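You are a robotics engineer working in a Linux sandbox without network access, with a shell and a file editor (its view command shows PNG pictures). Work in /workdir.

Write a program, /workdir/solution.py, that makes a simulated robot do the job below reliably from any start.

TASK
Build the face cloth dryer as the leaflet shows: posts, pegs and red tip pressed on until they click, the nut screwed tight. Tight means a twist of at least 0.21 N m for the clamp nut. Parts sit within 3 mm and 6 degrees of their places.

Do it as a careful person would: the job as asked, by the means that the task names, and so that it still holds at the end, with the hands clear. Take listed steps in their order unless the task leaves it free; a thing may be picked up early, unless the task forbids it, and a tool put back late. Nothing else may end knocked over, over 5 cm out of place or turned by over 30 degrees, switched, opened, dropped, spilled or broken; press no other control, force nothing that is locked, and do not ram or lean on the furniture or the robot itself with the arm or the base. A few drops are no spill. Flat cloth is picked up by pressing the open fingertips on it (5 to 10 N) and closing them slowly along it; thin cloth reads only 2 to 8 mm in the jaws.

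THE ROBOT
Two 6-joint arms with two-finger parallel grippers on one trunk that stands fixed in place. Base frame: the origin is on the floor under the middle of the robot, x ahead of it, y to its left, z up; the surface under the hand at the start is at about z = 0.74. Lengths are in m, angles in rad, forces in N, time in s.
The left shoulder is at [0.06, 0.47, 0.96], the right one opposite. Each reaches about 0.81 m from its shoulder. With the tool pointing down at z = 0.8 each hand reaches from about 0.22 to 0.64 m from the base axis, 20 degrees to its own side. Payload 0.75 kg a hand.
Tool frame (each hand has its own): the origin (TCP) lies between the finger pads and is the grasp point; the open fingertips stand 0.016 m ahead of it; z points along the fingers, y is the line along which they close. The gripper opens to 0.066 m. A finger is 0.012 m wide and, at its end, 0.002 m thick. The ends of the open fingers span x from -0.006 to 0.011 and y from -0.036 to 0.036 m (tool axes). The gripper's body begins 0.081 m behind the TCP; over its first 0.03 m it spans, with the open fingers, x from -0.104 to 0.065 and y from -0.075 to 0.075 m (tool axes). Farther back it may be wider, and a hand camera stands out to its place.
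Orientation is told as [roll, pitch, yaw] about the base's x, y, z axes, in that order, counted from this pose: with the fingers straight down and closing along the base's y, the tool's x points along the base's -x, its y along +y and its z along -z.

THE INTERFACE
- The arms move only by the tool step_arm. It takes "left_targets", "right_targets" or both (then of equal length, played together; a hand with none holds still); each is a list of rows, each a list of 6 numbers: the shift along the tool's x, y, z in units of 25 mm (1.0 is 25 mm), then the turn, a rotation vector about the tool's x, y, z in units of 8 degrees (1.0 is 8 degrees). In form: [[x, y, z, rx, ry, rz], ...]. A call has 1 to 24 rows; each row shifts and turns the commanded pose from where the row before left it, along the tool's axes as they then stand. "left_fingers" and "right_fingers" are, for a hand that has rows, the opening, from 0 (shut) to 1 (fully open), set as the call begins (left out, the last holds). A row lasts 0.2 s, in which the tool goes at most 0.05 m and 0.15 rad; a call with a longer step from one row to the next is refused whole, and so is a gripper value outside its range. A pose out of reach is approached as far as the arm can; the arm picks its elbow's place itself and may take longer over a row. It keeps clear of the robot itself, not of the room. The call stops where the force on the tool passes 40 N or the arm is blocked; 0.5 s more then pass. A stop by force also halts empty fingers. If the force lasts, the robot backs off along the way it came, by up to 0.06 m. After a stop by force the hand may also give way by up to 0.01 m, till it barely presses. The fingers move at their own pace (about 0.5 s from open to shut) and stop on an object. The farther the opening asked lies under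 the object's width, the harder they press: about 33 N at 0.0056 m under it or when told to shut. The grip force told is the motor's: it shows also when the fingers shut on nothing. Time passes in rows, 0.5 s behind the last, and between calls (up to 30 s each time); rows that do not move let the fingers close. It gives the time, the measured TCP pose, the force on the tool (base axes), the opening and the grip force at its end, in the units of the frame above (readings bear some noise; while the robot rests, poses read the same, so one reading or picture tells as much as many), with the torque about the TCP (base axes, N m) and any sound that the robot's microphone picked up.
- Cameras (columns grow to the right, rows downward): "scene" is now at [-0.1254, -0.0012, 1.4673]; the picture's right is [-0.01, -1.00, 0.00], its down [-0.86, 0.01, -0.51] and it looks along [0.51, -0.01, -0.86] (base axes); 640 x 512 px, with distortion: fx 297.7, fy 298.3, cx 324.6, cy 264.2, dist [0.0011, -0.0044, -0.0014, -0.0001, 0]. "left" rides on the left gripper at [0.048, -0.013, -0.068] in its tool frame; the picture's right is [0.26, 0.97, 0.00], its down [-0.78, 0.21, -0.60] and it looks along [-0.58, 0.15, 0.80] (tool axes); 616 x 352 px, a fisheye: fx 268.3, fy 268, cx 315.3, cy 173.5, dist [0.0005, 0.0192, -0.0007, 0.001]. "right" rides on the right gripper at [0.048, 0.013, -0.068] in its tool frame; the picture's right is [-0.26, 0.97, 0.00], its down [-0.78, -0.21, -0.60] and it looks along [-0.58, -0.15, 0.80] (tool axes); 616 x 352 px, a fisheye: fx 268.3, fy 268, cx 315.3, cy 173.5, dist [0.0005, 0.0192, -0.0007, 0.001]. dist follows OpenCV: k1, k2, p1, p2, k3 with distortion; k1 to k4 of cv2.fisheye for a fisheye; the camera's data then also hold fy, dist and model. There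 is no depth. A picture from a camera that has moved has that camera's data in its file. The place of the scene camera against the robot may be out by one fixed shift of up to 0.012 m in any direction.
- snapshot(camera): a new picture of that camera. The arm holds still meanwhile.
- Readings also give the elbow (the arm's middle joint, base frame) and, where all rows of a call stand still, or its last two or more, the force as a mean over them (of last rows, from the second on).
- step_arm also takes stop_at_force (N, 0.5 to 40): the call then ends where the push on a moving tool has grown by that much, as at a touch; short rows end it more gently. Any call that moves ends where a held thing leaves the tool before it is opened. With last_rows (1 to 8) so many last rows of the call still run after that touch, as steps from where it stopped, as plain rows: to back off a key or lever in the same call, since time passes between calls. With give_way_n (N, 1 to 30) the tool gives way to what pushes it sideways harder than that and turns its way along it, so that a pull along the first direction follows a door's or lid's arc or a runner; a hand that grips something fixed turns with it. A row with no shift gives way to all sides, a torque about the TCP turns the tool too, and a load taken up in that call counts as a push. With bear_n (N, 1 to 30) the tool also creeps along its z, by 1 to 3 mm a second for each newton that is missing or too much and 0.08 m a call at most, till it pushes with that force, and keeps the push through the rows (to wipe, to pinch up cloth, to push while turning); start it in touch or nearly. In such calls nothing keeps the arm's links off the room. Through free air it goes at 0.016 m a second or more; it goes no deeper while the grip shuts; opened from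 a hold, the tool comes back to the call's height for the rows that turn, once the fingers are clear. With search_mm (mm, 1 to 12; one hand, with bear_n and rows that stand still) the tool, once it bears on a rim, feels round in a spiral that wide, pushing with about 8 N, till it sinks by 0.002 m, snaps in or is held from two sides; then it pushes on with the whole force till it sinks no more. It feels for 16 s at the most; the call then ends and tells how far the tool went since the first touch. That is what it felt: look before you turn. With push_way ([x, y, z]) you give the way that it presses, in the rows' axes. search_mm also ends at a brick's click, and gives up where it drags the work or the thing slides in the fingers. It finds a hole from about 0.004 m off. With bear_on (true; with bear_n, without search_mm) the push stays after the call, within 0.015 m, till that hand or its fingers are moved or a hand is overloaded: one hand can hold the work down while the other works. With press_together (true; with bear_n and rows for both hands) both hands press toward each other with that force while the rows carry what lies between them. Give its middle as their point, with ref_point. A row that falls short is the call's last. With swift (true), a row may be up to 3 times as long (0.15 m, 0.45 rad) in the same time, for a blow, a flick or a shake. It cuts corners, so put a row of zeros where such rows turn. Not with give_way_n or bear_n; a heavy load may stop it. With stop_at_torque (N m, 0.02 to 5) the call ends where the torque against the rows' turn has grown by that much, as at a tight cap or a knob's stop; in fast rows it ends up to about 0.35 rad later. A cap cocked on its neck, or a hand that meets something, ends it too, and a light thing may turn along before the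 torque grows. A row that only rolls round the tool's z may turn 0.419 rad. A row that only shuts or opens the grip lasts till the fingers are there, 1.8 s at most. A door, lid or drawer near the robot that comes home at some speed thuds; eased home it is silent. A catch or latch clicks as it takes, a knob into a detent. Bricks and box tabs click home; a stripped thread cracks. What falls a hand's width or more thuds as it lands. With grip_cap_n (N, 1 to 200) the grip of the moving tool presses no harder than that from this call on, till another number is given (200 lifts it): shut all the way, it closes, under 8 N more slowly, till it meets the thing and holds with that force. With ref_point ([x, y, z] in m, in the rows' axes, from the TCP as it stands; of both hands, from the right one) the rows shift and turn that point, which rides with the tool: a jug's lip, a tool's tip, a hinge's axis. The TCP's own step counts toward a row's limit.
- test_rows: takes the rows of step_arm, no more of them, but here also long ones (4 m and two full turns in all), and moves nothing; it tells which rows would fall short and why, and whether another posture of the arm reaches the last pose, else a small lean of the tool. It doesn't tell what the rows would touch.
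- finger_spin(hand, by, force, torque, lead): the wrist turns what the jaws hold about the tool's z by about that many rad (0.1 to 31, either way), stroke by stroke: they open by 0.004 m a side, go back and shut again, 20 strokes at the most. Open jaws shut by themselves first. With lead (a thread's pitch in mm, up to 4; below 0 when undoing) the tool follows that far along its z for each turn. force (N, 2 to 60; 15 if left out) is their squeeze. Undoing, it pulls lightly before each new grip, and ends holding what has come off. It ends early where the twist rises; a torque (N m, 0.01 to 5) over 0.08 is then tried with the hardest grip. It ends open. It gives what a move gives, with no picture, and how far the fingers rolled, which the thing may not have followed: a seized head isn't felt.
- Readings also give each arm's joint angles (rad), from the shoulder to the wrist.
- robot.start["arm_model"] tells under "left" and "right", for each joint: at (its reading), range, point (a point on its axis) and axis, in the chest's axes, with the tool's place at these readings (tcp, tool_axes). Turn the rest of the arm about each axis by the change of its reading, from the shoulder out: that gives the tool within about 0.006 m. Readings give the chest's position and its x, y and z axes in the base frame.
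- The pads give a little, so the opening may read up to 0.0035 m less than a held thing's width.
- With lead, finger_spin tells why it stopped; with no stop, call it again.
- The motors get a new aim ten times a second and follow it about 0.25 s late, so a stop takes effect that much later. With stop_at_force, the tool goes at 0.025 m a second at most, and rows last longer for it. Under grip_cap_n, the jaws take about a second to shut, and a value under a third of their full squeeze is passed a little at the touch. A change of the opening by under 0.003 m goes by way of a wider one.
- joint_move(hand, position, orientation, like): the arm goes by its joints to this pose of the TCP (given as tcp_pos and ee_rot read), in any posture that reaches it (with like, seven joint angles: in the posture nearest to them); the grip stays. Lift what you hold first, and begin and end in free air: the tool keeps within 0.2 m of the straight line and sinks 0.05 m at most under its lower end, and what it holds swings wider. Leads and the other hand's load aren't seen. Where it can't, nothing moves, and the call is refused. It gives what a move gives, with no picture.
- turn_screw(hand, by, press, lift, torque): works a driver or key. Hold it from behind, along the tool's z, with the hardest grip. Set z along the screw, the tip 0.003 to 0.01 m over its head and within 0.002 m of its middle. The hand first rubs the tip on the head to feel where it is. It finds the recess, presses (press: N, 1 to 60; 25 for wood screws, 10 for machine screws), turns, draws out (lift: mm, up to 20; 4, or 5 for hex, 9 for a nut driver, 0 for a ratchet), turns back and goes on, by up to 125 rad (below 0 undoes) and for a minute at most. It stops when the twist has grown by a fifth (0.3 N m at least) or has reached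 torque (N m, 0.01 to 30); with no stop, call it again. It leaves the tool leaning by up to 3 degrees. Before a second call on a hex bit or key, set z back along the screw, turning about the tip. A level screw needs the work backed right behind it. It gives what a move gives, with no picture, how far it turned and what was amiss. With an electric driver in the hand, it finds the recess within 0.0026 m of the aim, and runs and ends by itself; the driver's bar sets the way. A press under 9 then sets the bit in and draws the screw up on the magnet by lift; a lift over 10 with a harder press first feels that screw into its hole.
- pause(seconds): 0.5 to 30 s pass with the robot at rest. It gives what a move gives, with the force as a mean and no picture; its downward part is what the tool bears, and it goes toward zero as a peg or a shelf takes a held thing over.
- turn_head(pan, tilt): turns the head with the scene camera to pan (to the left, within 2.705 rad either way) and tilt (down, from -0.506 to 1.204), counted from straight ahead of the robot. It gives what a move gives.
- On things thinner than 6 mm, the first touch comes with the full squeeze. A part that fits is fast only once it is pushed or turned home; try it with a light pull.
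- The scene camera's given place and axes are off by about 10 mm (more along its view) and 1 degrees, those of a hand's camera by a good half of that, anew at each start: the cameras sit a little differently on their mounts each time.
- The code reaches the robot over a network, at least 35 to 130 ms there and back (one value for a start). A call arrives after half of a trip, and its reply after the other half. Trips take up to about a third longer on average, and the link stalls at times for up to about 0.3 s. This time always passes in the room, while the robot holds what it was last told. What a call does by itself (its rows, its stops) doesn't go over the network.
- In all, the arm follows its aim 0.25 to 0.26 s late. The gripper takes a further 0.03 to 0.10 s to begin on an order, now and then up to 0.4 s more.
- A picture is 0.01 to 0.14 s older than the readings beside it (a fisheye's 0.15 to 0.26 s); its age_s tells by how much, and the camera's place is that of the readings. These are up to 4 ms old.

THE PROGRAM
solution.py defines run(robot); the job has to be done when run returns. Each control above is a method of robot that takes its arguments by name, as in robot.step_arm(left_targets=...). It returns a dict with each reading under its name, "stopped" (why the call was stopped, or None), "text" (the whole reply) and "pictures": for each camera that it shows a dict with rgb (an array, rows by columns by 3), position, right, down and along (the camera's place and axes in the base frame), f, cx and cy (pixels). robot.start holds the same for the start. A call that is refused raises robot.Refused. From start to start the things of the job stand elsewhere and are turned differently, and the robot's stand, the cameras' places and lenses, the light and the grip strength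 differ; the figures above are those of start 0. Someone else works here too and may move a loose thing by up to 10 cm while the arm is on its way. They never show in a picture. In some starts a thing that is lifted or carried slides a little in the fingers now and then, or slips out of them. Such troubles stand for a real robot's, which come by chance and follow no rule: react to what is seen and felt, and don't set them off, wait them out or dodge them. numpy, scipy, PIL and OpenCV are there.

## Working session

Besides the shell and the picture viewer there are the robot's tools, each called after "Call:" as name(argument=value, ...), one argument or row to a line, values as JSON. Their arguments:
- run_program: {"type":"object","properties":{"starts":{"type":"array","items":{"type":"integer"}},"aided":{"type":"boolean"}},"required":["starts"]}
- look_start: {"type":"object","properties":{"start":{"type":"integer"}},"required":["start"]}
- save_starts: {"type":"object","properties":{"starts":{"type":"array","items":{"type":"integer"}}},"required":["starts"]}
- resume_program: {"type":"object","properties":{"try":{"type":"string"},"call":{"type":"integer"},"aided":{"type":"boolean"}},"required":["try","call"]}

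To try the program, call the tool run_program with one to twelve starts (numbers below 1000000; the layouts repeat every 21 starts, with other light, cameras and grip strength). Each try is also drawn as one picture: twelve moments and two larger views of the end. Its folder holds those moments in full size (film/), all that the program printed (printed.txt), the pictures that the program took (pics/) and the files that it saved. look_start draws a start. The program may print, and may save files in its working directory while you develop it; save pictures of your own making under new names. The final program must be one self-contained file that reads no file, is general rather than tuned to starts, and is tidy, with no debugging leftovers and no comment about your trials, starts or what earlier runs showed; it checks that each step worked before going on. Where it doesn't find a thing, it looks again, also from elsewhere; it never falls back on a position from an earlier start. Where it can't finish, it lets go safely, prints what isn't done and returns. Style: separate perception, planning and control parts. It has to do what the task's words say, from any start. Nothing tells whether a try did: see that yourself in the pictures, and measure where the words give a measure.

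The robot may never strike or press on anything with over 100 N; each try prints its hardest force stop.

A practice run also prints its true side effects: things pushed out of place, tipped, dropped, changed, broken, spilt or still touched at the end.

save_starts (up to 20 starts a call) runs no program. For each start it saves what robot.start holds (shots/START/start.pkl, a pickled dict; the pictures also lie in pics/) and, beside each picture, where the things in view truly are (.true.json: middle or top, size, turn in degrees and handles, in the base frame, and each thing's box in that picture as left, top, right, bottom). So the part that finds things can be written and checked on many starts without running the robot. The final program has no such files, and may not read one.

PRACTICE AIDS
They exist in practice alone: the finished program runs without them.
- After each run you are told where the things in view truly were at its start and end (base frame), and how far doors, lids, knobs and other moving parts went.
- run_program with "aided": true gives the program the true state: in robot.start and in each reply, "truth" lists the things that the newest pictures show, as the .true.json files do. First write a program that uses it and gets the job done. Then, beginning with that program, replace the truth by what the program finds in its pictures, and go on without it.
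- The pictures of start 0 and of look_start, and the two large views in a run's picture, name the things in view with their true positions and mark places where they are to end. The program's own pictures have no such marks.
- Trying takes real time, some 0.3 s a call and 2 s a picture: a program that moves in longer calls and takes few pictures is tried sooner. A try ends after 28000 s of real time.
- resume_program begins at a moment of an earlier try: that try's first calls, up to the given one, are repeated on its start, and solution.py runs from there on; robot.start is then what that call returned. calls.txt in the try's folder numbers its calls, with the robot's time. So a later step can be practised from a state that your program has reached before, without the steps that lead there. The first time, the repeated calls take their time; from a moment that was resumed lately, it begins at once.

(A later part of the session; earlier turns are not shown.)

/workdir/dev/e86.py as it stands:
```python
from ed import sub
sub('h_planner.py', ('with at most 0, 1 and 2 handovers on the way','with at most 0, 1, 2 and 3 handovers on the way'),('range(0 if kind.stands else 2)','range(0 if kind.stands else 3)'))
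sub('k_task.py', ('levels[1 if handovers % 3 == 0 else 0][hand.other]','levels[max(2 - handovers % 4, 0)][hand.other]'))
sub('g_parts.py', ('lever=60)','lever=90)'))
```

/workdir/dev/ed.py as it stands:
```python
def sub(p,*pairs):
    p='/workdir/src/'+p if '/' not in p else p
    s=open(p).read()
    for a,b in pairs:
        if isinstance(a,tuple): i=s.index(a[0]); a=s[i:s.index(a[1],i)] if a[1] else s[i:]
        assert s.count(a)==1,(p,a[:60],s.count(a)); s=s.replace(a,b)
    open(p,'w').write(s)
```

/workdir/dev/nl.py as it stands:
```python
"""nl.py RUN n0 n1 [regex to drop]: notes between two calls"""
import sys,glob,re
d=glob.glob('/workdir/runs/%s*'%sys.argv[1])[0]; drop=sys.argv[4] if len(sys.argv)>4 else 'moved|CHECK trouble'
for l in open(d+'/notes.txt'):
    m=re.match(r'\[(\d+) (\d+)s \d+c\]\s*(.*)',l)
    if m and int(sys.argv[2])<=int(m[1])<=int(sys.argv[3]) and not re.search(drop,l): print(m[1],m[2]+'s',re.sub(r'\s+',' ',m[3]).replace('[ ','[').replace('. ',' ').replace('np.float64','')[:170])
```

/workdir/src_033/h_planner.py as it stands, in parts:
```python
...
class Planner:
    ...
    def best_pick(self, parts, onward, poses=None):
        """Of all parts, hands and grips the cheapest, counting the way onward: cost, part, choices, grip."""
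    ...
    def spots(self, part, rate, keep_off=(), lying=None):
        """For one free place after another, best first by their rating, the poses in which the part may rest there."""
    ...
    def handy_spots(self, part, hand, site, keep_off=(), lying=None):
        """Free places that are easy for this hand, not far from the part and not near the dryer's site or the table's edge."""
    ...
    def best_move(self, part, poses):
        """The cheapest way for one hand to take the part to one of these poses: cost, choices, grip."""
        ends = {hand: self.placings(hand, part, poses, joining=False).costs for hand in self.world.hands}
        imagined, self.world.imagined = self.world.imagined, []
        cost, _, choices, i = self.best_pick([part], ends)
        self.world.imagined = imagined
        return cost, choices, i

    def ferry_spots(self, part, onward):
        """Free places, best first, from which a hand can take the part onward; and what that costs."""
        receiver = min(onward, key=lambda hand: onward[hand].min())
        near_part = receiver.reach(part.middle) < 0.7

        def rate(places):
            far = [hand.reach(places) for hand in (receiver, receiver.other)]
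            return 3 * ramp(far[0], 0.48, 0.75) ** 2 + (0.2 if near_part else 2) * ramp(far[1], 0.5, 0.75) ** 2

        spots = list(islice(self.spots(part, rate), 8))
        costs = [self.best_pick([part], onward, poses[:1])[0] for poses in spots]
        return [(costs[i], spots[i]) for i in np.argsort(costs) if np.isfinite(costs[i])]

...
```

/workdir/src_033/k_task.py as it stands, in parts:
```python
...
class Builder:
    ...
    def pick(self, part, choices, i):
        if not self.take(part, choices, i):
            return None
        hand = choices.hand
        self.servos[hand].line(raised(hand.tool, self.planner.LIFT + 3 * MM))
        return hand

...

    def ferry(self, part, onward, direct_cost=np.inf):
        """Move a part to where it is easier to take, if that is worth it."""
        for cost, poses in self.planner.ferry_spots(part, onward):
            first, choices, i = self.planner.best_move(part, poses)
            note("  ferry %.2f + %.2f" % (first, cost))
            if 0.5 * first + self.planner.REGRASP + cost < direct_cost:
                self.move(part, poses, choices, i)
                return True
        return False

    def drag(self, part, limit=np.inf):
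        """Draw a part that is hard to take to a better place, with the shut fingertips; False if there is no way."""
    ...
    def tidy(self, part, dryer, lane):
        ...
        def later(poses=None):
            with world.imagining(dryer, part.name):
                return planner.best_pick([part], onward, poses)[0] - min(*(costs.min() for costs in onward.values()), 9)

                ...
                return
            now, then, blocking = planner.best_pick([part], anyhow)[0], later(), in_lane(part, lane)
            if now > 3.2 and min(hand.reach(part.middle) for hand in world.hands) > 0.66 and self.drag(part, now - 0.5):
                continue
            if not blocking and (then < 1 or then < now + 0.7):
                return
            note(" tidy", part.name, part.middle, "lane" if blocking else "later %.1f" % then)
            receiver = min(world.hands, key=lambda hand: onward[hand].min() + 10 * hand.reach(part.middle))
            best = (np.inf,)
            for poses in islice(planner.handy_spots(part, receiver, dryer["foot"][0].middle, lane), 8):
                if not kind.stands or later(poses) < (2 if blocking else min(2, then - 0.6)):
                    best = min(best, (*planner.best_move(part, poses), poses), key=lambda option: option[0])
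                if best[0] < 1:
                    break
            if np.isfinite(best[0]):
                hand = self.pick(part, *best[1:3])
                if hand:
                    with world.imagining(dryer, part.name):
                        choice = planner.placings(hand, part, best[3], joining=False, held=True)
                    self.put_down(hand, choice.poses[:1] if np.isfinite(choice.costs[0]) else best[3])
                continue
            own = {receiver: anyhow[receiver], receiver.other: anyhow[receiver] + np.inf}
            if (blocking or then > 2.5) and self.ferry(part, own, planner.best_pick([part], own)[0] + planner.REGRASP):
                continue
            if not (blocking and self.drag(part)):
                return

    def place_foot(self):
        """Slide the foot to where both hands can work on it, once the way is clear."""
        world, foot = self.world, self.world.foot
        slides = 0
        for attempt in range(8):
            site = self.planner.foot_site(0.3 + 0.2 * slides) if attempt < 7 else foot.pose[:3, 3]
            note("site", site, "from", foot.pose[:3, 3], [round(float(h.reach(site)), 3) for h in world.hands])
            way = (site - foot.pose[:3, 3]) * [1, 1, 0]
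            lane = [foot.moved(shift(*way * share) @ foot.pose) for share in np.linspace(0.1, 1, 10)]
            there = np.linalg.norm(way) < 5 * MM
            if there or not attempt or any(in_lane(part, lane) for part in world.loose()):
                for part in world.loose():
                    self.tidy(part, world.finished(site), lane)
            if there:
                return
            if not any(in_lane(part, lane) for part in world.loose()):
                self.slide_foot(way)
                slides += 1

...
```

```bash
cd /workdir/dev; cat > e1.py <<'E'
from ed import sub
sub('k_task.py',
("""    def ferry(self, part, onward, direct_cost=np.inf):""","""    def ferry(self, part, onward, direct_cost=np.inf, keep_off=()):"""),
("""self.planner.ferry_spots(part, onward):""","""self.planner.ferry_spots(part, onward, keep_off):"""),
(("            best = (np.inf,)\n            for poses in islice(planner.handy_spots(part, receiver","            if np.isfinite(best[0]):\n                hand = self.pick(part, *best[1:3])"),
'''            spots = list(islice(planner.handy_spots(part, receiver, dryer["foot"][0].middle, lane), 8))
            good = [poses for poses in spots if not kind.stands or later(poses) < (2 if blocking else min(2, then - 0.6))]
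            best = (np.inf,)
            for poses in good or spots * bool(blocking):
                best = min(best, (*planner.best_move(part, poses), poses), key=lambda option: option[0])
                if best[0] < 1:
                    break
'''),
(("            if (blocking or then > 2.5) and self.ferry(","    def place_foot(self):"),
'''            direct = planner.best_pick([part], own)[0] + planner.REGRASP
            if (blocking or then > 2.5) and self.ferry(part, own, direct, () if good else lane):
                continue
            if not (blocking and now > 2 and self.drag(part, now - 0.5)):
                return

'''))
sub('h_planner.py',
("def ferry_spots(self, part, onward):","def ferry_spots(self, part, onward, keep_off):"),
("spots = list(islice(self.spots(part, rate), 8))","spots = list(islice(self.spots(part, rate, keep_off), 8))"))
E
python e1.py; cat mock.py | head -80
```

```text
"""kinematic mock: mock.py START... ; log in /workdir/v/mock_N.txt"""
from harness import *
import types; core.Judge=lambda *a:types.SimpleNamespace(heed_limbs=lambda b:False)
def mocked(s,tag='w',d='/workdir/v'):
    B=offline(d,'%s%s'%(tag,s)); W=B.world; T=[0]; B.T=T; B.worst=[]
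    B.width=0
    def put(sv,q):
        h=sv.hand; h.joints=q
        if h.load: h.load.pose=h.tool@inv(h.grip)
    for sv in B.servos.values():
        sv.dead_band=lambda q:np.zeros((2,6)); sv.forget_aim(); sv.aim_known=True
        def play(aims,opening=None,sv=sv,**k):
            h=sv.hand; way=np.vstack([np.linspace(a,b,int(np.abs(b-a)@h.SWEEP/.006)+2) for a,b in zip([sv.aim]+list(aims),aims)])
            if opening is not None: h.opening=opening
            ob=[b for b in W.obstacles(h.load,h.other.load,B.target)+h.other.bodies()]
            tools=h.tools(way); r=h.link_room(way,ob,gripper_room(tools,h.opening,ob))
            if r.min()<-2*MM:
                i=r.argmin(); who=[b.name for b in ob if h.link_room(way[i:i+1],[b],gripper_room(tools[i:i+1],h.opening,[b]))[0]<-.5*MM]; core.note('## HIT',h.name,who,'%.1f'%(r.min()/MM)); B.worst.append(who[0])
            if not np.isfinite(h.strain(way)).all(): core.note('## STRAIN',h.name,way[~np.isfinite(h.strain(way))][0])
            T[0]+=.6+.2*sum(max(1,np.abs(b-a).max()/.135) for a,b in zip([sv.aim]+list(aims),aims)); sv.aim=aims[-1]; put(sv,aims[-1])
        def jump(aim,sv=sv): play([aim],sv=sv); sv.aim_known=True; return True
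        def fingers(o,sv=sv,**k): sv.hand.opening=o or B.width; T[0]+=1.2
        def press(*a,**k): T[0]+=1
        def roll(a,step=.4,sv=sv,**k):
            sv._play([sv.aim+[0,0,0,0,0,a]]); return 'torque' if k else None
        sv._play,sv._jump,sv.fingers,sv.press,sv.roll=play,jump,fingers,press,roll
    def push(J,h,f):
        J.servo.line(J.tool_at(max(h-4*MM,0))); T[0]+=2; B.link.clicks+=h<4*MM and J.kind.clicks
    core.Joining.push=push; B.link.reading={h+'_wrist_torque':0 for h in ('left','right')}
    B.target=None; c=B.close_on
    def close_on(hand,part,g,w,*a): B.width,B.target=w,part; return c(hand,part,g,w,*a)
    B.close_on=close_on
    def picture(h): T[0]+=.3
    B.scout.measure_crown=lambda p:None; core.Servo.twist=lambda s,t:True; core.Servo.torque=0.3; core.Joining.pictures=lambda s,wider=False:[None]
    def check(s): s.part.pose=s.home
    core.Joining.check=check
    def drag(part,limit=np.inf):
        plan=B.planner.dragging(part,limit); core.note("DRAG",part.name,part.middle,plan and plan[3])
        if plan: part.pose=shift(*plan[3])@part.pose
        return bool(plan)
    B.drag=drag; W.surveyed=True; W.foot_placed=False
    core.support=lambda *a,**k:[.9]; B.link.picture=picture; B.scout.measure=lambda p,d,**k:[.9]*len(d); B.scout.search_missing=lambda *a:None
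    return B
if __name__=='__main__':
  for s in sys.argv[1:]:
    out=open('/workdir/v/mock_%s.txt'%s,'w',buffering=1); B=mocked(s); W=B.world; t0=time.process_time(); tr=[]; B.PATIENCE=3
    core.note=lambda *w:print('[%.0fs %.0fc]'%(B.T[0],time.process_time()-t0),*w,file=out)
    def pr(*w): core.note('!!',*w); tr.append(str(w[-1])); pickle.dump(dict(state(B),start=B.link.robot.start,n=0),open('/workdir/v/ck_t%s.pkl'%s,'wb'))
    core.print=pr
    try: B.build()
    except Exception: core.note(traceback.format_exc()); tr.append(traceback.format_exc()[-200:])
    txt=open('/workdir/v/mock_%s.txt'%s).read()
    print(s,'%.0fs %.0fc'%(B.T[0],time.process_time()-t0),'open',[(n,len(p)) for n,p in W.open_steps()][:1],'meets',txt.count('meet '),'looks',txt.count('look '),'hits',B.worst,sorted(set(tr)),flush=True)
```

```bash
cd /workdir/dev; python nl.py 033_start53 405 545 'CHECK trouble|^board|^dryer|^dragged|^tug' | cut -c1-170 | head -80;  python nl.py 033_start61 335 460 'CHECK trouble|^board|^dryer|^dragged|^tug' | cut -c1-170 | head -80
```

```text
407 654s grip hub left miss [-0.5 0.7 -1.1] width 26.3/28.0
417 670s fits [0.68 0.55] [0.72 0.51]
417 670s moved [0 -0.5 0.2 -0.3 0 -0.2]
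417 670s joint [0.68 0.55] [-0.6 0.8 0.1 0.1 0.2 0 ] astray [-2.8 1.2 87.2 -0.5 0.1 -0.2]
420 672s fits [0.66 0.51] [0.75 0.49]
420 672s moved [0.4 -1.6 0 0.4 0.4 -0.8]
420 672s joint [0.75 0.49] [-0.3 -0.3 -0.6 0 -0 1.5] astray [-2.1 -0.8 72 1 -0.1 -2.2]
424 675s fits [0.72 0.5 ] [0.7 0.47]
424 675s moved [-0.1 0.3 0 -0 0.2 0.1]
424 675s joint [0.72 0.5 ] [-0.3 0 0.1 0.1 0 -0.1] astray [1.3 1.2 70.4 -2.8 1 0.4]
428 679s hover [0.1 -0.4 38.2 -0.1 0.7 -0.4] [0 0.]
429 681s touch [-0.1 -0.5 35 -0.3 0.5 -0.4]
430 684s push 4 [0.1 -0.4 34.9 -0.7 0.1 0.1]
431 687s push 8 [0.8 -0.1 34.6 -0.6 -0.3 -0.1]
438 696s fits [0.68 0.47] [0.73 0.47]
438 696s moved [-1.2 1 0.1 -0.6 0.4 0.5]
438 696s joint [0.73 0.47] [0.6 1.4 -0.2 0.1 0.1 0.2] astray [-1.1 0.7 36.8 -0.1 0.2 0.4]
442 701s hover [1.2 -0.6 36.8 -0.2 -0.3 0.9] [0 0.]
443 702s touch [-1.5 -0.8 34.1 -0.7 0.3 0.4]
444 705s push 4 [-1.3 -0.9 34.2 -0.3 0.3 -0.1]
445 708s push 8 [-1.2 -0.2 34.2 -0.5 -0 -0.4]
453 718s fits [0.72 0.9 ] [0.71 0.91]
453 718s moved [0 0.2 0.1 -0.3 0.1 -0.1]
453 718s joint [0.72 0.9 ] [0.6 -1.9 0.6 -0.3 -0.3 -20.6] astray [0.2 1.3 36.7 0.2 -0.4 19.9]
454 722s !! trying again: the hub cannot be joined as it lies in the fingers
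459 728s fits [0.67 0.54] [0.66 0.55]
459 728s moved [0.1 -0.2 -0.1 -0.6 -0.1 -0.2]
459 728s joint [0.67 0.54] [-1.7 -2.8 0.1 -0.2 0.2 -3.9] astray [1.5 1.7 89.1 -0.1 0.1 3.7]
462 730s fits [0.67 0.74] [0.74 0.61]
462 730s moved [0.1 -0.9 -0.1 -0.4 -0.1 0.1]
462 730s joint [0.67 0.74] [0.4 2.1 0.4 0.4 0.4 -13.8] astray [-2.6 -1.6 76.6 -0.8 0.3 14 ]
474 751s fits [0.14 0.18] [0.17 0.13]
474 751s moved [0 0.3 0.9 0.7 -0.1 -0 ]
474 751s joint [0.14 0.18] [-2 -0.9 -0.6 -0.3 0.1 0.4] astray [-6.2 -0.8 30.8 -0.7 0.7 1.9]
474 751s fits [0.17 0.11] [0.18 0.11]
474 751s moved [-3.9 -18.4 8.9 -18.7 5.5 -1.6]
474 751s joint [0.17 0.11] [-2.4 -0.1 -0.4 0.1 -0.1 -1.9] astray [-6.2 -0.8 30.8 -0.7 0.7 1.9]
474 751s fits [0.18 0.18] [0.8 0.15] [0.18 0.16] [0.79 0.1 ]
474 751s moved [-4 -21.6 11.8 -48.3 10.8 3 ]
474 751s joint [0.8 0.15] [-4.2 -6.1 0.4 -0.4 0.2 -1.4] astray [-6.2 -0.8 30.8 -0.7 0.7 1.9]
482 764s fits [0.17 0.21] [0.17 0.24]
482 764s moved [-3 -11.6 0 -17 3.8 -0.9]
482 764s joint [0.17 0.24] [-2.2 0.5 1.3 0.3 0.1 -0.2] astray [-5.8 -1.4 31.4 -0.9 0.6 2 ]
482 764s fits [0.18 0.21] [0.21 0.21]
482 764s moved [-4.4 -26.6 6.8 -33.8 6.3 3.7]
482 764s joint [0.18 0.21] [-1 1.1 1.1 0.1 0 -1 ] astray [-5.8 -1.4 31.4 -0.9 0.6 2 ]
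482 764s fits [0.16 0.21] [0.75 0.26] [0.18 0.25] [0.79 0.28]
482 764s moved [-4.6 -22.7 13 -48.5 11.5 1.8]
482 764s joint [0.75 0.26] [-1.5 -2.2 2.3 0.1 -0.7 1.2] astray [-5.8 -1.4 31.4 -0.9 0.6 2 ]
483 770s !! trying again: the hub and the threaded post are not seen as expected
488 780s dryer [2.3 0.2 0 -0 0 -5.7] 0.7084873349982587 ((0.8056031664571356), 1348)
488 780s board board 0.001202122848546705 ((0.9067059988472654), 486) ((0.8935142511315981), 486)
488 780s board rack 0.0009798689104490443 ((0.7961145625906819), 1449) ((0.7703353146619695), 1449)
493 791s fits [0.34 0.5 ] [0.78 0.52]
493 791s moved [1.5 -8.3 2.5 -17.5 -1.8 0.3]
493 791s joint [0.78 0.52] [0.9 0.4 -1.1 0.7 0.2 -0.5] astray [-9.6 -4.2 90.4 -12.9 12.6 0.5]
493 791s !! trying again: the hub cannot be joined as it lies in the fingers
500 806s pick hub 0.45 left [[0.35, 0.01]]
506 815s look hub 0.73 [0.8 -0.2 0.3 -0.3 -0.3 0.5]
509 819s grip hub left miss [-0.6 -0.3 0 ] width 26.6/28.0
518 833s fits [0.62 0.47] [0.66 0.44]
518 833s moved [-0.1 0.2 0.3 0.3 0.2 -0.3]
518 833s joint [0.62 0.47] [-1.3 -0.6 2.1 -0.4 -0.2 -3.4] astray [-0.8 -3.3 89.5 0.4 -1 3 ]
521 835s fits [0.66 0.46] [0.76 0.48]
521 835s moved [2.1 -1.4 -0.4 0 -0.1 -0.8]
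521 835s joint [0.76 0.48] [1.6 -1.5 -0.3 0 -0.2 -1.4] astray [-0.9 -1.7 78.6 0.2 -0.3 0.9]
526 839s fits [0.65 0.68] [0.69 0.54]
526 839s moved [0.2 -0.2 -0.1 0 -0 -0.1]
526 839s joint [0.65 0.68] [2.2 2 -0.3 0.2 0.1 -10.4] astray [-1.8 3.6 44.5 0.2 0.1 10.2]
530 843s hover [-0.2 -0.4 39.6 -0.1 0.1 -0.1] [0 0.]
531 844s touch [0.6 -0.5 34.8 -0 0 0 ]
532 848s push 4 [-0.3 -0.4 32.3 -0.2 0.1 0.1]
533 850s push 8 [0.4 0.5 32.3 -0.5 0.2 -0.1]
540 858s fits [0.65 0.85] [0.69 0.81]
540 858s moved [-0.2 0.4 -0.3 -0.1 -0 0 ]
540 858s joint [0.65 0.85] [-0.5 -0.6 -0.1 -0.4 -0.1 -7.7] astray [-0.2 -0.7 40.7 -0.1 -0.5 7.6]
543 862s hover [-0.5 0.1 38 -0.2 0.3 0.2] [0 0.]
544 863s touch [0.1 -0 32.5 -0.3 0.2 0.1]
545 866s push 4 [1.9 1.4 20.5 0.4 -0.9 0.1]
336 539s fits [0.68 0.49] [0.68 0.49]
336 539s moved [-0.4 0.2 0 0.2 0.2 0.2]
336 539s joint [0.68 0.49] [2.1 0.2 0.8 -0.1 0.2 0.7] astray [-0 3.4 83.1 -0.2 0.1 -0.7]
340 542s fits [0.62 0.39] [0.62 0.39]
340 542s moved [0.1 -0 0 -0 -0.1 -0.5]
340 542s joint [0.62 0.39] [0.3 -1.7 0.4 0.1 -0.3 4.5] astray [0.6 -0.6 43.1 0.1 -0.3 0.1]
340 542s fits [0.63 0.41] [0.62 0.38]
340 542s moved [0.3 -0 -0 -0 -0.2 -0.4]
340 542s joint [0.63 0.41] [-0.8 1.9 -0.4 0.4 -0.1 7.6] astray [0.6 -0.6 43.1 0.1 -0.3 0.1]
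340 542s fits [0.56 0.45] [0.47 0.46] [0.22 0.36] [0.19 0.38]
340 542s moved [-0.5 0.1 0.1 -0 0 -0.6]
340 542s joint [0.56 0.45] [1 -2.8 -1.3 0 -0.6 3.1] astray [3.5 -1.7 44.4 0.6 -0.4 -3.6]
344 548s hover [0.2 0.5 38.2 -0.3 -0.1 -0.2] [0 0.]
345 549s touch [0.5 -0.1 36.7 -0.8 0.3 -0 ]
346 552s push 4 [1 -0.1 36.6 -0.4 -0.1 -0.1]
347 555s push 8 [0.7 -1.6 35.6 -0.4 0 -0.3]
355 564s fits [0.63 0.34] [0.65 0.34]
355 564s moved [-1.7 0.5 2 1.3 3.5 0.4]
355 564s joint [0.63 0.34] [-1.1 0.3 1.2 0.2 0.3 2.5] astray [-0.3 -1.2 36.7 -0.2 -0.2 -0 ]
355 564s fits [0.64 0.41] [0.64 0.35]
355 564s moved [-1.9 0.6 2 1.3 3.6 0.5]
355 564s joint [0.64 0.41] [-0.6 -3.3 1.3 -1.3 -0.2 4.2] astray [-0.3 -1.2 36.7 -0.2 -0.2 -0 ]
355 564s fits [0.61 0.42] [0.61 0.42] [0.18 0.34] [0.17 0.35]
355 564s moved [-2 0.7 2 1.4 3.6 0.6]
355 564s joint [0.61 0.42] [-0.2 -3.1 1.4 -1.3 -0.2 3.4] astray [-0.3 -1.2 36.7 -0.2 -0.2 -0 ]
361 574s fits [0.66 0.27] [0.67 0.3 ]
361 574s moved [-2.3 1 0.4 1.5 3.7 1.3]
361 574s joint [0.66 0.27] [1.4 0.5 0.8 -1.1 0.5 1.2] astray [-0.2 -1 35.9 -0.2 -0.2 -0.1]
361 574s fits [0.67 0.3 ] [0.69 0.27]
361 574s moved [-1.8 1 0.4 1.6 3.6 1.2]
361 574s joint [0.67 0.3 ] [2.2 0.5 1.2 -1.3 0.2 1.2] astray [-0.2 -1 35.9 -0.2 -0.2 -0.1]
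361 574s fits [0.67 0.31] [0.67 0.42] [0.28 0.29] [0.14 0.36]
361 574s moved [-1.8 1 0.4 1.6 3.6 0.9]
361 574s joint [0.67 0.42] [2.7 0.7 1.3 -1.3 -0.1 5.8] astray [-0.2 -1 35.9 -0.2 -0.2 -0.1]
362 581s !! trying again: the hub and the threaded post are not seen as expected
365 591s dryer [-1.2 -1.8 0 -0 0 -1.3] 0.6180750402077769 ((0.6976564341415619), 1334)
365 591s board board 0.0012588666080403654 ((0.9478033784671379), 486) ((0.9143743252349313), 486)
365 591s board rack 0.005750160272460947 ((0.7900331909549045), 1449) ((0.5814195695723281), 1439)
365 591s search ['arm'] [0.36 -0.604] [0.636 -0.379]
384 631s fits [0.69 0.35] [0.7 0.46]
384 631s moved [-0.2 1.6 0.2 3.7 0.6 0.6]
384 631s joint [0.7 0.46] [0.1 0.7 1.2 -0.2 -0.1 -0.1] astray [-1 -2.7 89.6 3 -2.8 0.5]
387 633s fits [0.74 0.44] [0.74 0.43]
387 633s moved [-0 0.1 0 0 0.1 -0 ]
387 633s joint [0.74 0.44] [1 0.9 0.2 -0.1 -0.1 1.4] astray [2.3 -1.1 77.7 0.3 -0.4 -0.1]
387 633s fits [0.74 0.44] [0.73 0.44]
387 633s moved [-0 -0.1 -0 0 0.1 -0 ]
387 633s joint [0.74 0.44] [1 0.7 0.2 -0.1 -0.1 1.4] astray [2.3 -1.1 77.7 0.3 -0.4 -0.1]
387 633s fits [0.29 0.36] [0.6 0.38] [0.36 0.41] [0.2 0.46]
387 633s moved [-0.1 0.3 0 0.1 0.1 -0.1]
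387 633s joint [0.6 0.38] [0.7 -0.1 -2.4 -0.2 -0.2 0.4] astray [2.3 -1.1 77.7 0.3 -0.4 -0.1]
393 641s fits [0.73 0.38] [0.73 0.38]
393 641s moved [-0.1 0 -2 0.3 0.1 -0 ]
393 641s joint [0.73 0.38] [0.8 0.4 -0.6 -0.5 0.3 2.7] astray [2.5 -0.9 80.3 0.1 -0.1 -0 ]
393 641s fits [0.73 0.39] [0.73 0.38]
393 641s moved [-0.2 0 -2 0.3 0.1 -0.2]
393 641s joint [0.73 0.39] [0.6 0.5 -0.6 -0.5 0.4 2.6] astray [2.5 -0.9 80.3 0.1 -0.1 -0 ]
393 641s fits [0.34 0.35] [0.6 0.4] [0.14 0.38] [0.17 0.43]
393 641s moved [-0.1 -0.6 -1.8 -1.1 0 1 ]
393 641s joint [0.6 0.4] [-1.8 0.9 0 -0.6 0.4 0.1] astray [2.5 -0.9 80.3 0.1 -0.1 -0 ]
394 645s !! trying again: the hub and the threaded post are not seen as expected
397 654s dryer [-2.2 -2.3 0 -0 0 -1.1] 0.5584632248465546 ((0.7114486368390992), 1335)
397 654s board board 0.0012341149622370762 ((0.9399766440324376), 486) ((0.9180673208769626), 486)
397 654s board rack 0.00582609063773204 ((0.7929155723207079), 1449) ((0.5884237445301943), 1440)
401 664s fits [0.75 0.58] [0.76 0.58]
401 664s moved [-0 0.3 -0 0.2 0 0 ]
401 664s joint [0.75 0.58] [-0.4 -2.1 -0.1 -0.5 -0.1 -3.6] astray [1 -0.6 91.1 0.8 -0.6 3.5]
404 666s fits [0.74 0.56] [0.74 0.56]
404 666s moved [-0 -0 0 -0 0 0.]
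404 666s joint [0.74 0.56] [-1.2 -0.9 -0.2 -0 0.2 -2.2] astray [2 -0.2 78.3 0.4 -0.2 2.4]
413 677s fits [0.67 0.44] [0.64 0.43]
413 677s moved [-0 -0.2 2.5 -0 -0.2 0.9]
413 677s joint [0.67 0.44] [-2.2 -1 -0 -0.1 0.6 -1.2] astray [-0.8 -0.6 36.9 0.3 -0 -0.2]
413 677s fits [0.64 0.85] [0.64 0.77]
413 677s moved [-0.1 0.2 2.6 0.1 -0.5 1.3]
413 677s joint [0.64 0.85] [-1.3 -0.4 -0.4 0.1 0.4 -20.7] astray [-0 -1.1 39.9 0.1 -0.8 21.8]
414 682s !! trying again: the hub cannot be joined as it lies in the fingers
420 695s fits [0.6 0.44] [0.63 0.45]
420 695s moved [0.5 -0 -2.8 0 -0.1 -1.2]
420 695s joint [0.63 0.45] [-2.7 0.2 0.6 0 0.3 -0.4] astray [0.9 0.4 84.7 0 0.1 -0.9]
```

```bash
cd /workdir/src; sed -n '/^def short_post_shape/,/^def hub_shape/p' c_shapes.py | head -60; sed -n '/^class Shape/,/def probes/p' a_geometry.py; cd ../runs; for r in 031* 032* 033*; do awk -v r=$r '/CHECK threadedpost1/{f=1} /CHECK hub1/{f=0} f&&/ joint /{match($0,/joint \[[^]]*\]/); s=substr($0,RSTART+7,RLENGTH-8); split(s,a," "); printf "%s ",a[2]} END{print r}' $r/notes.txt; done
```

```text
def short_post_shape():
    s = Shape(1.5, symmetry=6)
    s.spigot(lambda inset: hexagon(14 - 2 * inset), 22, 0, 1.5, 1.5)
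    s.spigot(lambda inset: hexagon(12 - 2 * inset), 117, 133, 1.5, 1.5)
    s.spacing = 2.5
    s.prism(hexagon(19), 22, 117)
    return s.done()


def threaded_post_shape():
    s = Shape(1.5, symmetry=6)
    s.spigot(lambda inset: hexagon(13 - 2 * inset), 16, 0, 1.4, 1.4)
    s.spigot(lambda inset: hexagon(14 - 2 * inset), 91.6, 126, 1.4, 1.4)
    s.cylinder(3.9, 126, 162, 1, rims=(1,))
    s.spacing = 2.5
    s.prism(hexagon(19), 16, 91.6)
    return s.done()


def rack_shape():
    s = Shape(3)
    for k in range(6):
        for y in (0, -186):
            s.prism(rectangle(-9.85, 9.85, -9.85, 9.85), 0, 15, at=shift(52 * k, y))
            s.opening(rectangle(-5.7, 5.7, -5.7, 5.7), 15, at=shift(52 * k, y))
        s.prism(rectangle(-7.8, 7.8, -2.8, 2.8), 0, 15, at=shift(52 * k, -85))
    s.spacing = 5
    s.prism(rectangle(-29, 288, -243.8, 23.9), -8, 0)
    return s.done()


def board_shape():
    s = Shape(3)
    for y in (0, -60):
        s.prism(rectangle(-11.8, 11.8, -11.8, 11.8), 0, 15, at=shift(0, y))
    s.spacing = 5
    s.prism(rectangle(-114, 205, -234.3, 34.8), -8, 0)
    return s.done()


def leaflet_shape():
    """A card folded like a tent, with the middle of its front's lower edge at the origin."""
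    s = Shape(6)
    s.prism(np.array([[0, 0], [175, 0], [148, 260]]), -210.5, 210.5, at=frame(rx(np.pi / 2)))
    return s.done()


def slab_shape(*bounds):
    s = Shape(10)
    s.prism(rectangle(*bounds[:4]), *bounds[4:])
    return s.done()


def palm_shape():
    """All of the gripper behind the fingers: rail, camera, body and motor."""
    s = Shape(10)
    s.prism(rectangle(-30, 22, -77, 77), -100, -73)
    s.block(20, 62, -23, 23, -93, -68)
    s.block(-40, 30, -32, 32, -200, -100)
    s.block(-115, -36, -24, 24, -142, -95)
class Shape:
    """A rigid body as convex solids and as samples along its edges. It is built in mm."""

    def __init__(self, spacing=1.5, symmetry=1, spine=None, limbed=False):
        """symmetry: how many turns about its z look alike, 0 if round. spine: a frame along its main bar.

        limbed: its last solid is that bar, and only the others tell which way round it lies.
        """
        self.spacing, self.symmetry, self.spine, self.limbed = spacing, symmetry, spine, limbed
        self.corners = []
        self.planes = []
        self._samples = []

    def _add(self, at, centre, tangent, first, second, fillet, kind):
        """kind: 0 an edge between two faces, 1 a hole's rim, 2 and 3 the flanks of a cylinder."""
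        centre = np.atleast_2d(centre)
        R = at[:3, :3]
        columns = [apply(at, centre) * MM]
        columns += [np.broadcast_to(v, centre.shape) @ R.T for v in (tangent, first, second)]
        columns += [np.full((len(centre), 1), value) for value in (fillet * MM, kind)]
        self._samples.append(np.hstack(columns))

    def _count(self, length):
        return max(2, int(round(length / self.spacing)))

    def edge(self, a, b, first, second, fillet=0.0, kind=0, at=np.eye(4)):
        a, b, first, second = np.array(a, float), np.array(b, float), unit(first), unit(second)
        n = self._count(np.linalg.norm(b - a))
        along = (np.arange(n)[:, None] + 0.75) / (n + 0.5)
        inward = fillet * (first + second) / (1 + first @ second)
        self._add(at, a + along * (b - a) - inward, unit(b - a), first, second, fillet, kind)

    def solid(self, corners, at=np.eye(4)):
        corners = apply(at, corners) * MM
        self.corners.append(corners)
        box = np.c_[np.vstack([np.eye(3), -np.eye(3)]), np.r_[-corners.max(0), corners.min(0)]]
        self.planes.append(np.unique(np.vstack([ConvexHull(corners).equations, box]).round(7) + 0.0, axis=0))

    def loft(self, sections, fillet=0.0, rims=(-1, 1), at=np.eye(4)):
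        """A bar through level convex anticlockwise polygons, each with its z, from the bottom up."""
        rings = [np.c_[polygon, np.full(len(polygon), z)] for z, polygon in sections]
        sides = [unit(np.cross(np.roll(a, -1, 0) - a, b - a)) for a, b in zip(rings, rings[1:])]
        for a, b, faces in zip(rings, rings[1:], sides):
            for i in range(len(a) if b[0, 2] - a[0, 2] > 3 else 0):
                self.edge(a[i], b[i], faces[i - 1], faces[i], fillet, at=at)
            self.solid(np.vstack([a, b]), at)
        ends = [np.tile(way * EZ, (len(rings[0]), 1)) if way in rims else faces for way, faces in ((-1, sides[0]), (1, sides[-1]))]
        for ring, below, above in zip(rings, ends[:1] + sides, sides + ends[1:]):
            for i in range(len(ring) if below[0] @ above[0] < 0.95 else 0):
                self.edge(ring[i - 1], ring[i], below[i - 1], above[i - 1], fillet, at=at)

    def prism(self, polygon, z0, z1, fillet=0.0, at=np.eye(4)):
        self.loft([(z0, polygon), (z1, polygon)], fillet, at=at)

    def spigot(self, outline, root, end, lead_in, taper, fillet=0.0):
        """A bar from its root to a tapered end; outline gives its polygon for an inset."""
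        way = int(np.sign(end - root))
        self.loft([(root, outline(0)), (end - way * lead_in, outline(0)), (end, outline(taper))][::way], fillet, (way,))

    def block(self, x0, x1, y0, y1, z0, z1):
        self.solid([[*p, z] for p in rectangle(x0, x1, y0, y1) for z in (z0, z1)])

    def circle(self, radius, z, way, fillet=0.0, hole=False, at=np.eye(4)):
        n = max(12, self._count(2 * np.pi * radius))
        out = np.c_[regular(n, 1.0), np.zeros(n)]
        centre = out * (radius - fillet) + EZ * (z - way * fillet)
        self._add(at, centre, np.cross(EZ, out), way * EZ, -out if hole else out, fillet, int(hole))

    def cylinder(self, radius, z0, z1, fillet=0.0, rims=(-1, 1), filled=True, at=np.eye(4)):
        for way in rims:
            self.circle(radius, z1 if way > 0 else z0, way, fillet, at=at)
        n = self._count(z1 - z0)
        axis = EZ * (z0 + (z1 - z0) * (np.arange(n)[:, None] + 0.75) / (n + 0.5))
        for kind in (2, 3):
            self._add(at, axis, EZ, EX, EX, radius, kind)
        if filled:
            ring = regular(16 if radius < 20 else 28, radius)
            self.solid([[*p, z] for p in ring for z in (z0, z1)], at)

    def opening(self, polygon, z, way=1, at=np.eye(4)):
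        """The rim of a polygonal hole in a level face."""
        for a, b in zip(polygon, np.roll(polygon, -1, 0)):
            self.edge([*a, z], [*b, z], way * EZ, [a[1] - b[1], b[0] - a[0], 0], kind=1, at=at)

    def include(self, other, pose):
        """Take in all of another shape, at a pose given in metres."""
        at = frame(pose[:3, :3], pose[:3, 3] / MM)
        self._add(at, other.centre / MM, other.tangent, other.first, other.second, other.fillet[:, None] / MM, other.kind[:, None])
        for corners in other.corners:
            self.solid(corners / MM, at)

    def done(self):
        rows = np.vstack(self._samples)
        self.centre, self.tangent, self.first, self.second = (rows[:, i:i + 3] for i in (0, 3, 6, 9))
        self.fillet, self.kind = rows[:, 12], rows[:, 13].astype(int)
        every = np.vstack(self.corners)
        self.low, self.high = every.min(0), every.max(0)
        self.middle = (self.low + self.high) / 2
        self.radius = np.linalg.norm(every - self.middle, axis=1).max()
        self.all_planes = np.vstack(self.planes)
        self.starts = np.cumsum([0] + [len(p) for p in self.planes[:-1]])
        return self

    def skins(self, spacing):
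        """For each solid, points about this far apart all over its surface."""
        skins = []
        for corners, planes in zip(self.corners, self.planes):
            points = []
            for a, b, c in corners[ConvexHull(corners).simplices]:
                n = int(max(np.linalg.norm([b - a, c - b, a - c], axis=1)) / spacing * 2) + 1
                u, v = np.array([(i, j) for i in range(n + 1) for j in range(n + 1 - i)]).T / n
                points.append(a + u[:, None] * (b - a) + v[:, None] * (c - a))
            points = np.vstack(points)
            on_faces = (points @ planes[:, :3].T + planes[:, 3] > -1e-6).sum(1)
            skins.append(thinned(points[np.argsort(-on_faces, kind="stable")], 0.8 * spacing))
        return skins

    @cached_property
    def coarse_skins(self):
        return self.skins(max(3 * MM, self.radius / 7))

    @cached_property
    def probes(self):
0.71 0.71 0.79 0.84 0.72 031_start16
0.78 0.55 0.67 0.7 0.71 031_start17
0.54 0.48 0.46 0.83 0.77 0.47 0.47 0.57 0.55 0.84 0.8 0.84 031_start18
0.86 0.84 0.83 0.87 0.76 0.69 031_start19
0.52 0.51 0.49 0.38 0.37 0.84 0.9 0.87 031_start22
0.85 0.81 0.9 0.87 0.78 031_start33
0.92 0.88 0.89 0.86 0.88 031_start34
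0.76 0.74 0.78 0.72 0.79 0.69 0.75 031_start35
0.58 0.6 0.63 0.68 0.65 0.66 0.66 0.71 0.69 031_start36
0.87 0.87 0.88 0.89 0.67 0.66 032_start40
0.59 0.54 0.46 0.58 0.85 0.91 0.91 032_start43
0.87 0.92 0.94 0.79 0.8 032_start44
0.82 0.81 0.84 0.78 0.91 032_start45
0.74 0.88 0.96 0.82 0.69 032_start46
0.57 0.88 0.96 0.93 0.9 0.9 032_start47
0.78 0.8 0.85 0.87 0.72 0.83 032_start48
0.86 0.83 0.9 0.84 0.79 0.64 032_start49
0.79 0.78 0.78 0.83 0.81 0.8 032_start54
0.51 0.62 0.75 0.72 0.62 0.62 032_start57
0.83 0.83 0.9 0.79 0.8 0.8 033_start41
033_start50
0.43 0.42 0.39 0.53 0.77 0.86 0.84 0.78 033_start51
0.82 0.8 0.8 0.69 0.66 033_start52
0.55 0.49 0.5 0.47 0.9 0.54 0.74 0.18 0.11 0.15 0.24 0.21 0.26 0.52 0.47 0.48 0.68 0.85 0.81 0.77 033_start53
0.49 0.49 0.7 0.79 0.79 033_start58
0.52 0.49 0.39 0.41 0.45 0.34 0.41 0.42 0.27 0.3 0.42 0.46 0.44 0.44 0.38 0.38 0.39 0.4 0.58 0.56 0.44 0.85 0.45 0.44 0.45 0.41 0.37 0.39 0.45 0.41 0.41 0.48 0.49 0.71 0.66 0.74 0.74 033_start61
0.84 0.82 0.78 0.83 0.82 033_start63
0.91 0.9 0.94 0.88 0.9 033_start64
0.86 0.86 0.89 0.75 0.78 033_start65
```

```bash
cd /workdir; grep -l crown_pose src_*/h_planner.py; ls -d src_*; for r in 031_start17 031_start18 031_start22 031_start36 032_start43 032_start47 032_start57 033_start51 033_start58; do echo == $r; awk '/CHECK threadedpost1/{f=1} /CHECK hub1/{f=0} f&&/ joint |push|RESULT/' runs/$r/notes.txt | sed 's/  */ /g; s/\[ /[/g; s/ [0-9]*s [0-9]*c\]//' | cut -c1-110 | head -14; done
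```

```text
src_031/h_planner.py
src_032/h_planner.py
src_033/h_planner.py
src_029
src_030
src_031
src_032
src_033
== 031_start17
[293 joint [0.72 0.78] [-0.1 0.7 -1.8 0.3 0.3 -1.5] astray [3.3 2.5 92. 0.2 0.2 1.4]
[296 joint [0.73 0.55] [1.6 0.3 0.5 -0.3 -0.3 0.8] astray [0.7 1.2 76.6 -0.1 -0.7 -0.7]
[301 joint [0.75 0.67] [0.3 0.3 0.4 0.2 -0.2 0.8] astray [-0.3 -0.3 43.2 0.2 0.2 -1. ]
[305 push 4 [1.6 -0.3 23.5 -0.2 -1. -0.1]
[306 push 4 [1.7 -0.4 9.2 -0.2 -0.8 0.1]
[307 push 4 [0.7 -0.4 0.9 -0.3 -0.4 -0. ]
[308 push 8 [0.5 -0.7 0.8 -0.3 0. -0.2]
[311 joint [0.65 0.7 ] [-1.8 0.2 -0.4 -0.2 0.7 -0.2] astray [0.5 0.1 1.5 -0.3 -0.2 -0.2]
[315 joint [0.7 0.71] [1. -0.5 -0.5 -0.1 -0.4 -0. ] astray [0.3 0.2 1.6 -0.3 -0.2 -0.2]
[315 RESULT hub clicks 0 [0.3 0.2 1.6 -0.3 -0.2 -0.2]
== 031_start18
[243 joint [0.73 0.54] [-2.4 -1.1 0.4 0.1 0.4 1.2] astray [3.9 1.2 92.7 -0.7 0.2 -1.2]
[246 joint [0.71 0.48] [-1.4 0.2 -0.1 0.2 0.2 -0.3] astray [2.1 -1.4 80.2 -0.3 -0. 0.1]
[253 joint [0.76 0.46] [0.2 -1.5 2.7 -0. -0.1 7.2] astray [0.8 -2.6 34.1 -0. -0.8 -6.8]
[259 push 4 [-0.1 -0.7 30.4 -0.2 -0.2 0. ]
[260 push 4 [0.3 -0.8 30.6 -0.3 0.5 0.1]
[261 push 8 [2. -0.4 30.1 -0.4 0.3 -0.2]
[264 joint [0.81 0.83] [1.4 2.3 -1.4 0.9 -0.8 9.4] astray [2.8 -0.7 32. 0.4 -0.7 -9.6]
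[271 joint [0.76 0.77] [0. 1.4 -0.4 -0.6 0.5 1.5] astray [-0.3 1.6 33.4 -0.2 -0.4 -11.5]
[280 joint [0.75 0.47] [2.3 -1.4 -2.3 -0.4 -0.8 0.4] astray [-0.7 -3. 93.6 0.5 -0.4 -0.2]
[283 joint [0.82 0.47] [2.1 -0.3 0.6 -0.2 -0.3 -0.3] astray [-0.4 -2.4 75.9 0. -0.5 0.6]
[293 joint [0.78 0.57] [0.8 0.9 -0.3 0.2 0.3 0.3] astray [0.7 2. 43.7 -0.4 0.4 -0.3]
[297 push 4 [1.3 0.3 33.6 0.1 0.2 -0.1]
[298 push 8 [1.5 0.1 33.4 0.1 0.2 -0. ]
[304 joint [0.73 0.55] [-1.7 0.2 -0.1 -0.1 0.3 1.9] astray [1.4 -1.5 43.7 0. -1.1 -2.4]
== 031_start22
[266 joint [0.89 0.52] [-1.3 0.5 -0.4 -0.2 0.9 -1. ] astray [-0. 1.1 93. -0.8 -0.6 0.9]
[269 joint [0.87 0.51] [-1.3 -0.2 -1.8 0.2 0.3 -0.6] astray [1.9 -0.8 79.7 -0.1 -0.2 0.5]
[276 joint [0.8 0.49] [-1.4 3.9 -1. 0.4 -0.5 -1.8] astray [-1.7 -3.6 39.3 1. 0.2 1.7]
[282 push 4 [0. -0.1 37.6 -0.6 0.5 -0.1]
[283 push 8 [0.2 -0.5 37.4 -0.6 0.5 -0.1]
[293 joint [0.76 0.38] [0.6 -0.6 0. -0.1 -0.2 -0.1] astray [-0.5 -0.6 41.2 0.2 -0.3 -0.4]
[293 joint [0.75 0.37] [0.7 -0.5 0. -0.1 -0.3 -0.3] astray [-0.5 -0.6 41.2 0.2 -0.3 -0.4]
[293 joint [0.75 0.84] [3. -2.4 1.7 -0.1 -0.3 -17.6] astray [1.1 2.8 39.4 0.3 -0. 17.6]
[297 push 4 [0.7 0.5 25. 0.8 -0.5 -0.1]
[298 push 4 [0.8 -0.1 11.2 0.8 -0.4 -0.2]
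[299 push 4 [0.5 -0.3 1.3 0.4 -0.2 -0.2]
[300 push 8 [0.1 -1.2 1. -0.1 0.3 -0.2]
[303 joint [0.78 0.9 ] [1.1 -0.2 1.5 0.4 0. -0.5] astray [0.2 0. 0.5 0.1 0.1 -0.2]
[307 joint [0.83 0.87] [0.1 -0.8 -1. -0.3 -0.2 -0.1] astray [-0.1 -0.1 1.2 0.1 0.3 -0.3]
== 031_start36
[367 joint [0.63 0.58] [-1.1 -1.6 -1.3 -0. 0.2 -0.5] astray [-0.8 -0.7 92.2 0.4 0.4 1.3]
[370 joint [0.63 0.6 ] [0.8 0.2 0. 0.4 -0.2 -1.7] astray [-0.9 1.4 79.1 0. -0.5 2.9]
[377 joint [0.6 0.63] [0.6 0.5 0.4 -0.1 -0.4 -7. ] astray [-0.3 -0.5 51.6 -0.6 -0.5 5.3]
[383 push 4 [0. 0.5 37.4 -0.8 -0.2 -0.5]
[384 push 8 [-0.1 1.4 35.8 -0.7 -0.1 -0.4]
[393 joint [0.55 0.68] [-1.3 0.4 1. 0.4 0.4 -1.1] astray [-2.1 -3.4 37. -9.2 7. 3.5]
[428 joint [0.58 0.65] [-0.2 0.6 -0.9 -0.5 -0. -0.3] astray [-4. -0.6 90.4 0.4 -0.4 0.4]
[431 joint [0.61 0.66] [0.4 -1. 0.4 0.1 -0.1 -1.5] astray [0.4 0.6 75.9 0.6 -0.6 0.4]
[437 joint [0.61 0.66] [0.3 -0.2 -0.3 -0.3 0. -5.6] astray [-1.6 0.2 42. 0.3 -0.7 5.7]
[443 push 4 [-0.3 -0.2 21.6 0.8 -0.7 -0.2]
[444 push 4 [-0.5 -0. 6. 0.6 -0.5 -0.4]
[445 push 4 [-0.9 -1.4 1.3 -0.2 0. -0.2]
[446 push 8 [-0.7 -1. 1.2 -0.1 -0. 0. ]
[449 joint [0.59 0.71] [0.2 -0.8 0.5 0.2 0. 0.7] astray [-0.3 0.2 0.9 -0. 0.2 -0.4]
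== 032_start43
[265 joint [0.87 0.59] [-1.2 1.4 -1.6 0.5 -0.1 0.9] astray [1.3 -0.1 92.8 -0.6 0.6 -0.4]
[268 joint [0.86 0.54] [-0.6 0.8 -0.4 -0. 0.1 0.3] astray [0.3 -0.4 75.4 0.5 -0.1 -0.3]
[271 joint [0.79 0.46] [-0.2 -0.5 -0.9 -0.1 0.2 -0. ] astray [1.8 0.4 41.4 0.2 -0.1 0.1]
[275 push 4 [0.7 0.3 36.1 -0.2 0.4 -0.1]
[276 push 8 [1.5 0.6 35.7 -0.3 0.2 0.1]
[285 joint [0.82 0.58] [-2.3 -0.9 1.4 -0. 0.6 -10.3] astray [0.8 -1.2 39.7 -1.7 1.8 10.8]
[291 push 4 [0.3 0.3 34.7 -0.3 0.4 -0.1]
[292 push 8 [-0.2 0.2 34.5 -0.2 0.4 -0.2]
[301 joint [0.79 0.85] [2.9 -0.9 -0.3 -0.1 -0.4 -11.7] astray [-1. 1.2 41.6 1.3 -1. 11.4]
[305 push 4 [0.7 0.3 24.3 0.8 -0.4 -0.1]
[306 push 4 [1.4 0.9 7.9 1.1 -0.6 0. ]
[307 push 4 [0.7 0.1 0.3 0.2 0. 0.1]
[308 push 8 [0.4 -0.1 0.2 -0.3 0.2 -0. ]
[311 joint [0.78 0.91] [1.1 0.3 0.8 0.3 -0.3 0.2] astray [-0.1 0. 0.4 -0.2 0.4 0.1]
== 032_start47
[247 joint [0.75 0.57] [0.5 -0.8 -0.2 0. -0.2 11.2] astray [0.8 -2.9 90.4 0.3 -0.3 -11. ]
[250 joint [0.76 0.88] [-0.9 -0.2 -0.5 0. 0.3 6.6] astray [-1.8 0.3 80.1 0.1 0.6 -6.4]
[257 joint [0.74 0.96] [-1. -0.4 -0.1 -0.1 0.5 0.6] astray [-3. 0.7 43.3 -0. 4.1 -0.3]
[263 push 4 [2.8 1.5 35.3 0.1 0.3 -0.3]
[264 push 8 [3.4 0.2 35.1 0.1 0.1 -0.2]
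[273 joint [0.73 0.93] [-1.3 1.3 -0.1 0.2 0.4 0.4] astray [-3.6 1.6 37.4 -0.2 10.8 -0.5]
[277 push 4 [1.4 -1.5 23.4 -0.6 -1.3 0.2]
[278 push 4 [1.6 -1.5 6.8 -0.6 -1.2 0.3]
[279 push 4 [0.9 -1.1 0.1 -0. -0.1 -0. ]
[280 push 8 [1.4 -1.4 0.1 0.1 -0.1 0.2]
[283 joint [0.82 0.9 ] [1.5 0.9 0.5 -0.4 -0.8 -0.2] astray [0.5 -0. 0.3 0.1 0.2 0.3]
[287 joint [0.88 0.9 ] [0.1 -0.1 -0.6 0.2 -0.1 -0.1] astray [0.2 0.1 0.6 -0. 0.2 0.3]
[287 RESULT hub clicks 0 [0.2 0.1 0.6 -0. 0.2 0.3]
== 032_start57
[390 joint [0.78 0.51] [0.1 -1.9 0.5 -0.3 0.5 -0.8] astray [-1.4 2.7 88.8 -0.7 0.1 1.1]
[393 joint [0.8 0.62] [0.1 -0.8 -0. -0.1 0.1 -1.9] astray [0.5 1.8 76.4 0.1 0.1 1.9]
[400 joint [0.74 0.75] [0.9 1.3 -1. 0.1 -0.7 -8. ] astray [-0.8 0.3 39.4 0.6 0.2 7.7]
[406 push 4 [1.1 1. 19.3 0.6 -1.3 0. ]
[407 push 4 [0.6 0.8 0.7 0.2 -1. -0. ]
[408 push 8 [0.6 0.9 0.5 -0.2 0.2 -0.1]
[411 joint [0.67 0.72] [-0.5 0.7 -0.1 0.1 0.1 -0.4] astray [-0.2 0.3 3.5 -0.2 0.3 -0.1]
[412 push 8 [-0.7 1.1 0.4 -0.2 0.2 -0.2]
[413 push 13 [0.2 1.3 0.1 -0.3 0.3 -0. ]
[416 joint [0.67 0.62] [-0.4 0.6 -0.7 0.2 0.1 0.3] astray [-0.1 0.3 1.6 -0.3 0.7 -0.6]
[420 joint [0.71 0.62] [-1.6 1.3 1.6 0.5 -0.1 0.2] astray [0.5 0.1 -0. 0.3 0.4 -1.6]
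[420 RESULT hub clicks 0 [0.5 0.1 -0. 0.3 0.4 -1.6]
== 033_start51
[316 joint [0.82 0.43] [-0.2 -0.7 -2.5 -0. -0.3 -0.3] astray [-0.9 1.5 90.6 0. -0.2 0. ]
[316 joint [0.83 0.42] [-0.7 -0.6 -2.4 -0. -0.1 -0.4] astray [-0.9 1.5 90.6 0. -0.2 0. ]
[316 joint [0.49 0.39] [2.7 0.4 -0.1 0.3 -0.5 0.4] astray [-0.9 1.5 90.6 0. -0.2 0. ]
[324 joint [0.78 0.53] [-0.7 1.6 -1.3 0.6 -0.2 -13.9] astray [-1.9 1.7 92.2 0.2 -0.8 14. ]
[327 joint [0.78 0.77] [0.8 -2. 0.3 -0.3 0.2 -6.9] astray [0.6 -2.5 78.4 -0.4 0.5 7.1]
[331 joint [0.74 0.86] [0.1 1.4 0.5 0.4 0.3 -1.3] astray [1.5 0.9 41.2 1.2 -0.2 0.8]
[334 push 4 [2.7 -0.2 23.7 0.3 -0.9 0.4]
[335 push 4 [2.5 -0.4 10.8 0.3 -0.7 0.5]
[336 push 4 [2.2 -0.2 0.6 0.3 -0.5 0. ]
[337 push 8 [1. -0.8 0. -0.2 0.1 -0. ]
[340 joint [0.73 0.84] [-1.6 -0.8 0.3 -0.5 0.2 0.3] astray [-0.4 -0.1 -0. 0.1 0.5 0.1]
[344 joint [0.77 0.78] [0.3 -0.6 -0.4 -0.4 -0.1 -0.2] astray [-0. 0.2 0.3 -0.1 0.6 0.3]
[344 RESULT hub clicks 0 [-0. 0.2 0.3 -0.1 0.6 0.3]
== 033_start58
[336 joint [0.77 0.49] [0.7 -1.6 -1.1 -0.6 -0.6 1.2] astray [0.1 1.8 89.3 -0.6 -0.5 -1.3]
[339 joint [0.76 0.49] [1.3 2.2 -0.1 0.7 -0.4 9.5] astray [2.2 0.4 76.4 1.5 -0.8 -9.4]
[344 joint [0.75 0.7 ] [-3.3 -0.6 1.4 -0.1 0.5 7.4] astray [-3.3 -2.5 40.5 -0.3 1.4 -7.5]
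[350 push 4 [1.1 0.6 21.4 0.8 -0.9 0.4]
[351 push 4 [0.8 0.4 7.5 0.4 -0.8 0.5]
[352 push 4 [0.1 -0.2 -0.1 0.1 -0.1 -0. ]
[353 push 8 [-0.2 -0.6 -0.1 0.1 0. -0. ]
[356 joint [0.78 0.79] [-0.4 0.3 0.3 -0.1 0.5 0.4] astray [0. 0.3 0.1 0.7 -0.1 -0.3]
[360 joint [0.86 0.79] [0.1 0.3 -0.8 0.1 -0. 0.1] astray [0.2 0.3 0.3 0.3 -0.2 -0.3]
[360 RESULT hub clicks 0 [0.2 0.3 0.3 0.3 -0.2 -0.3]
```

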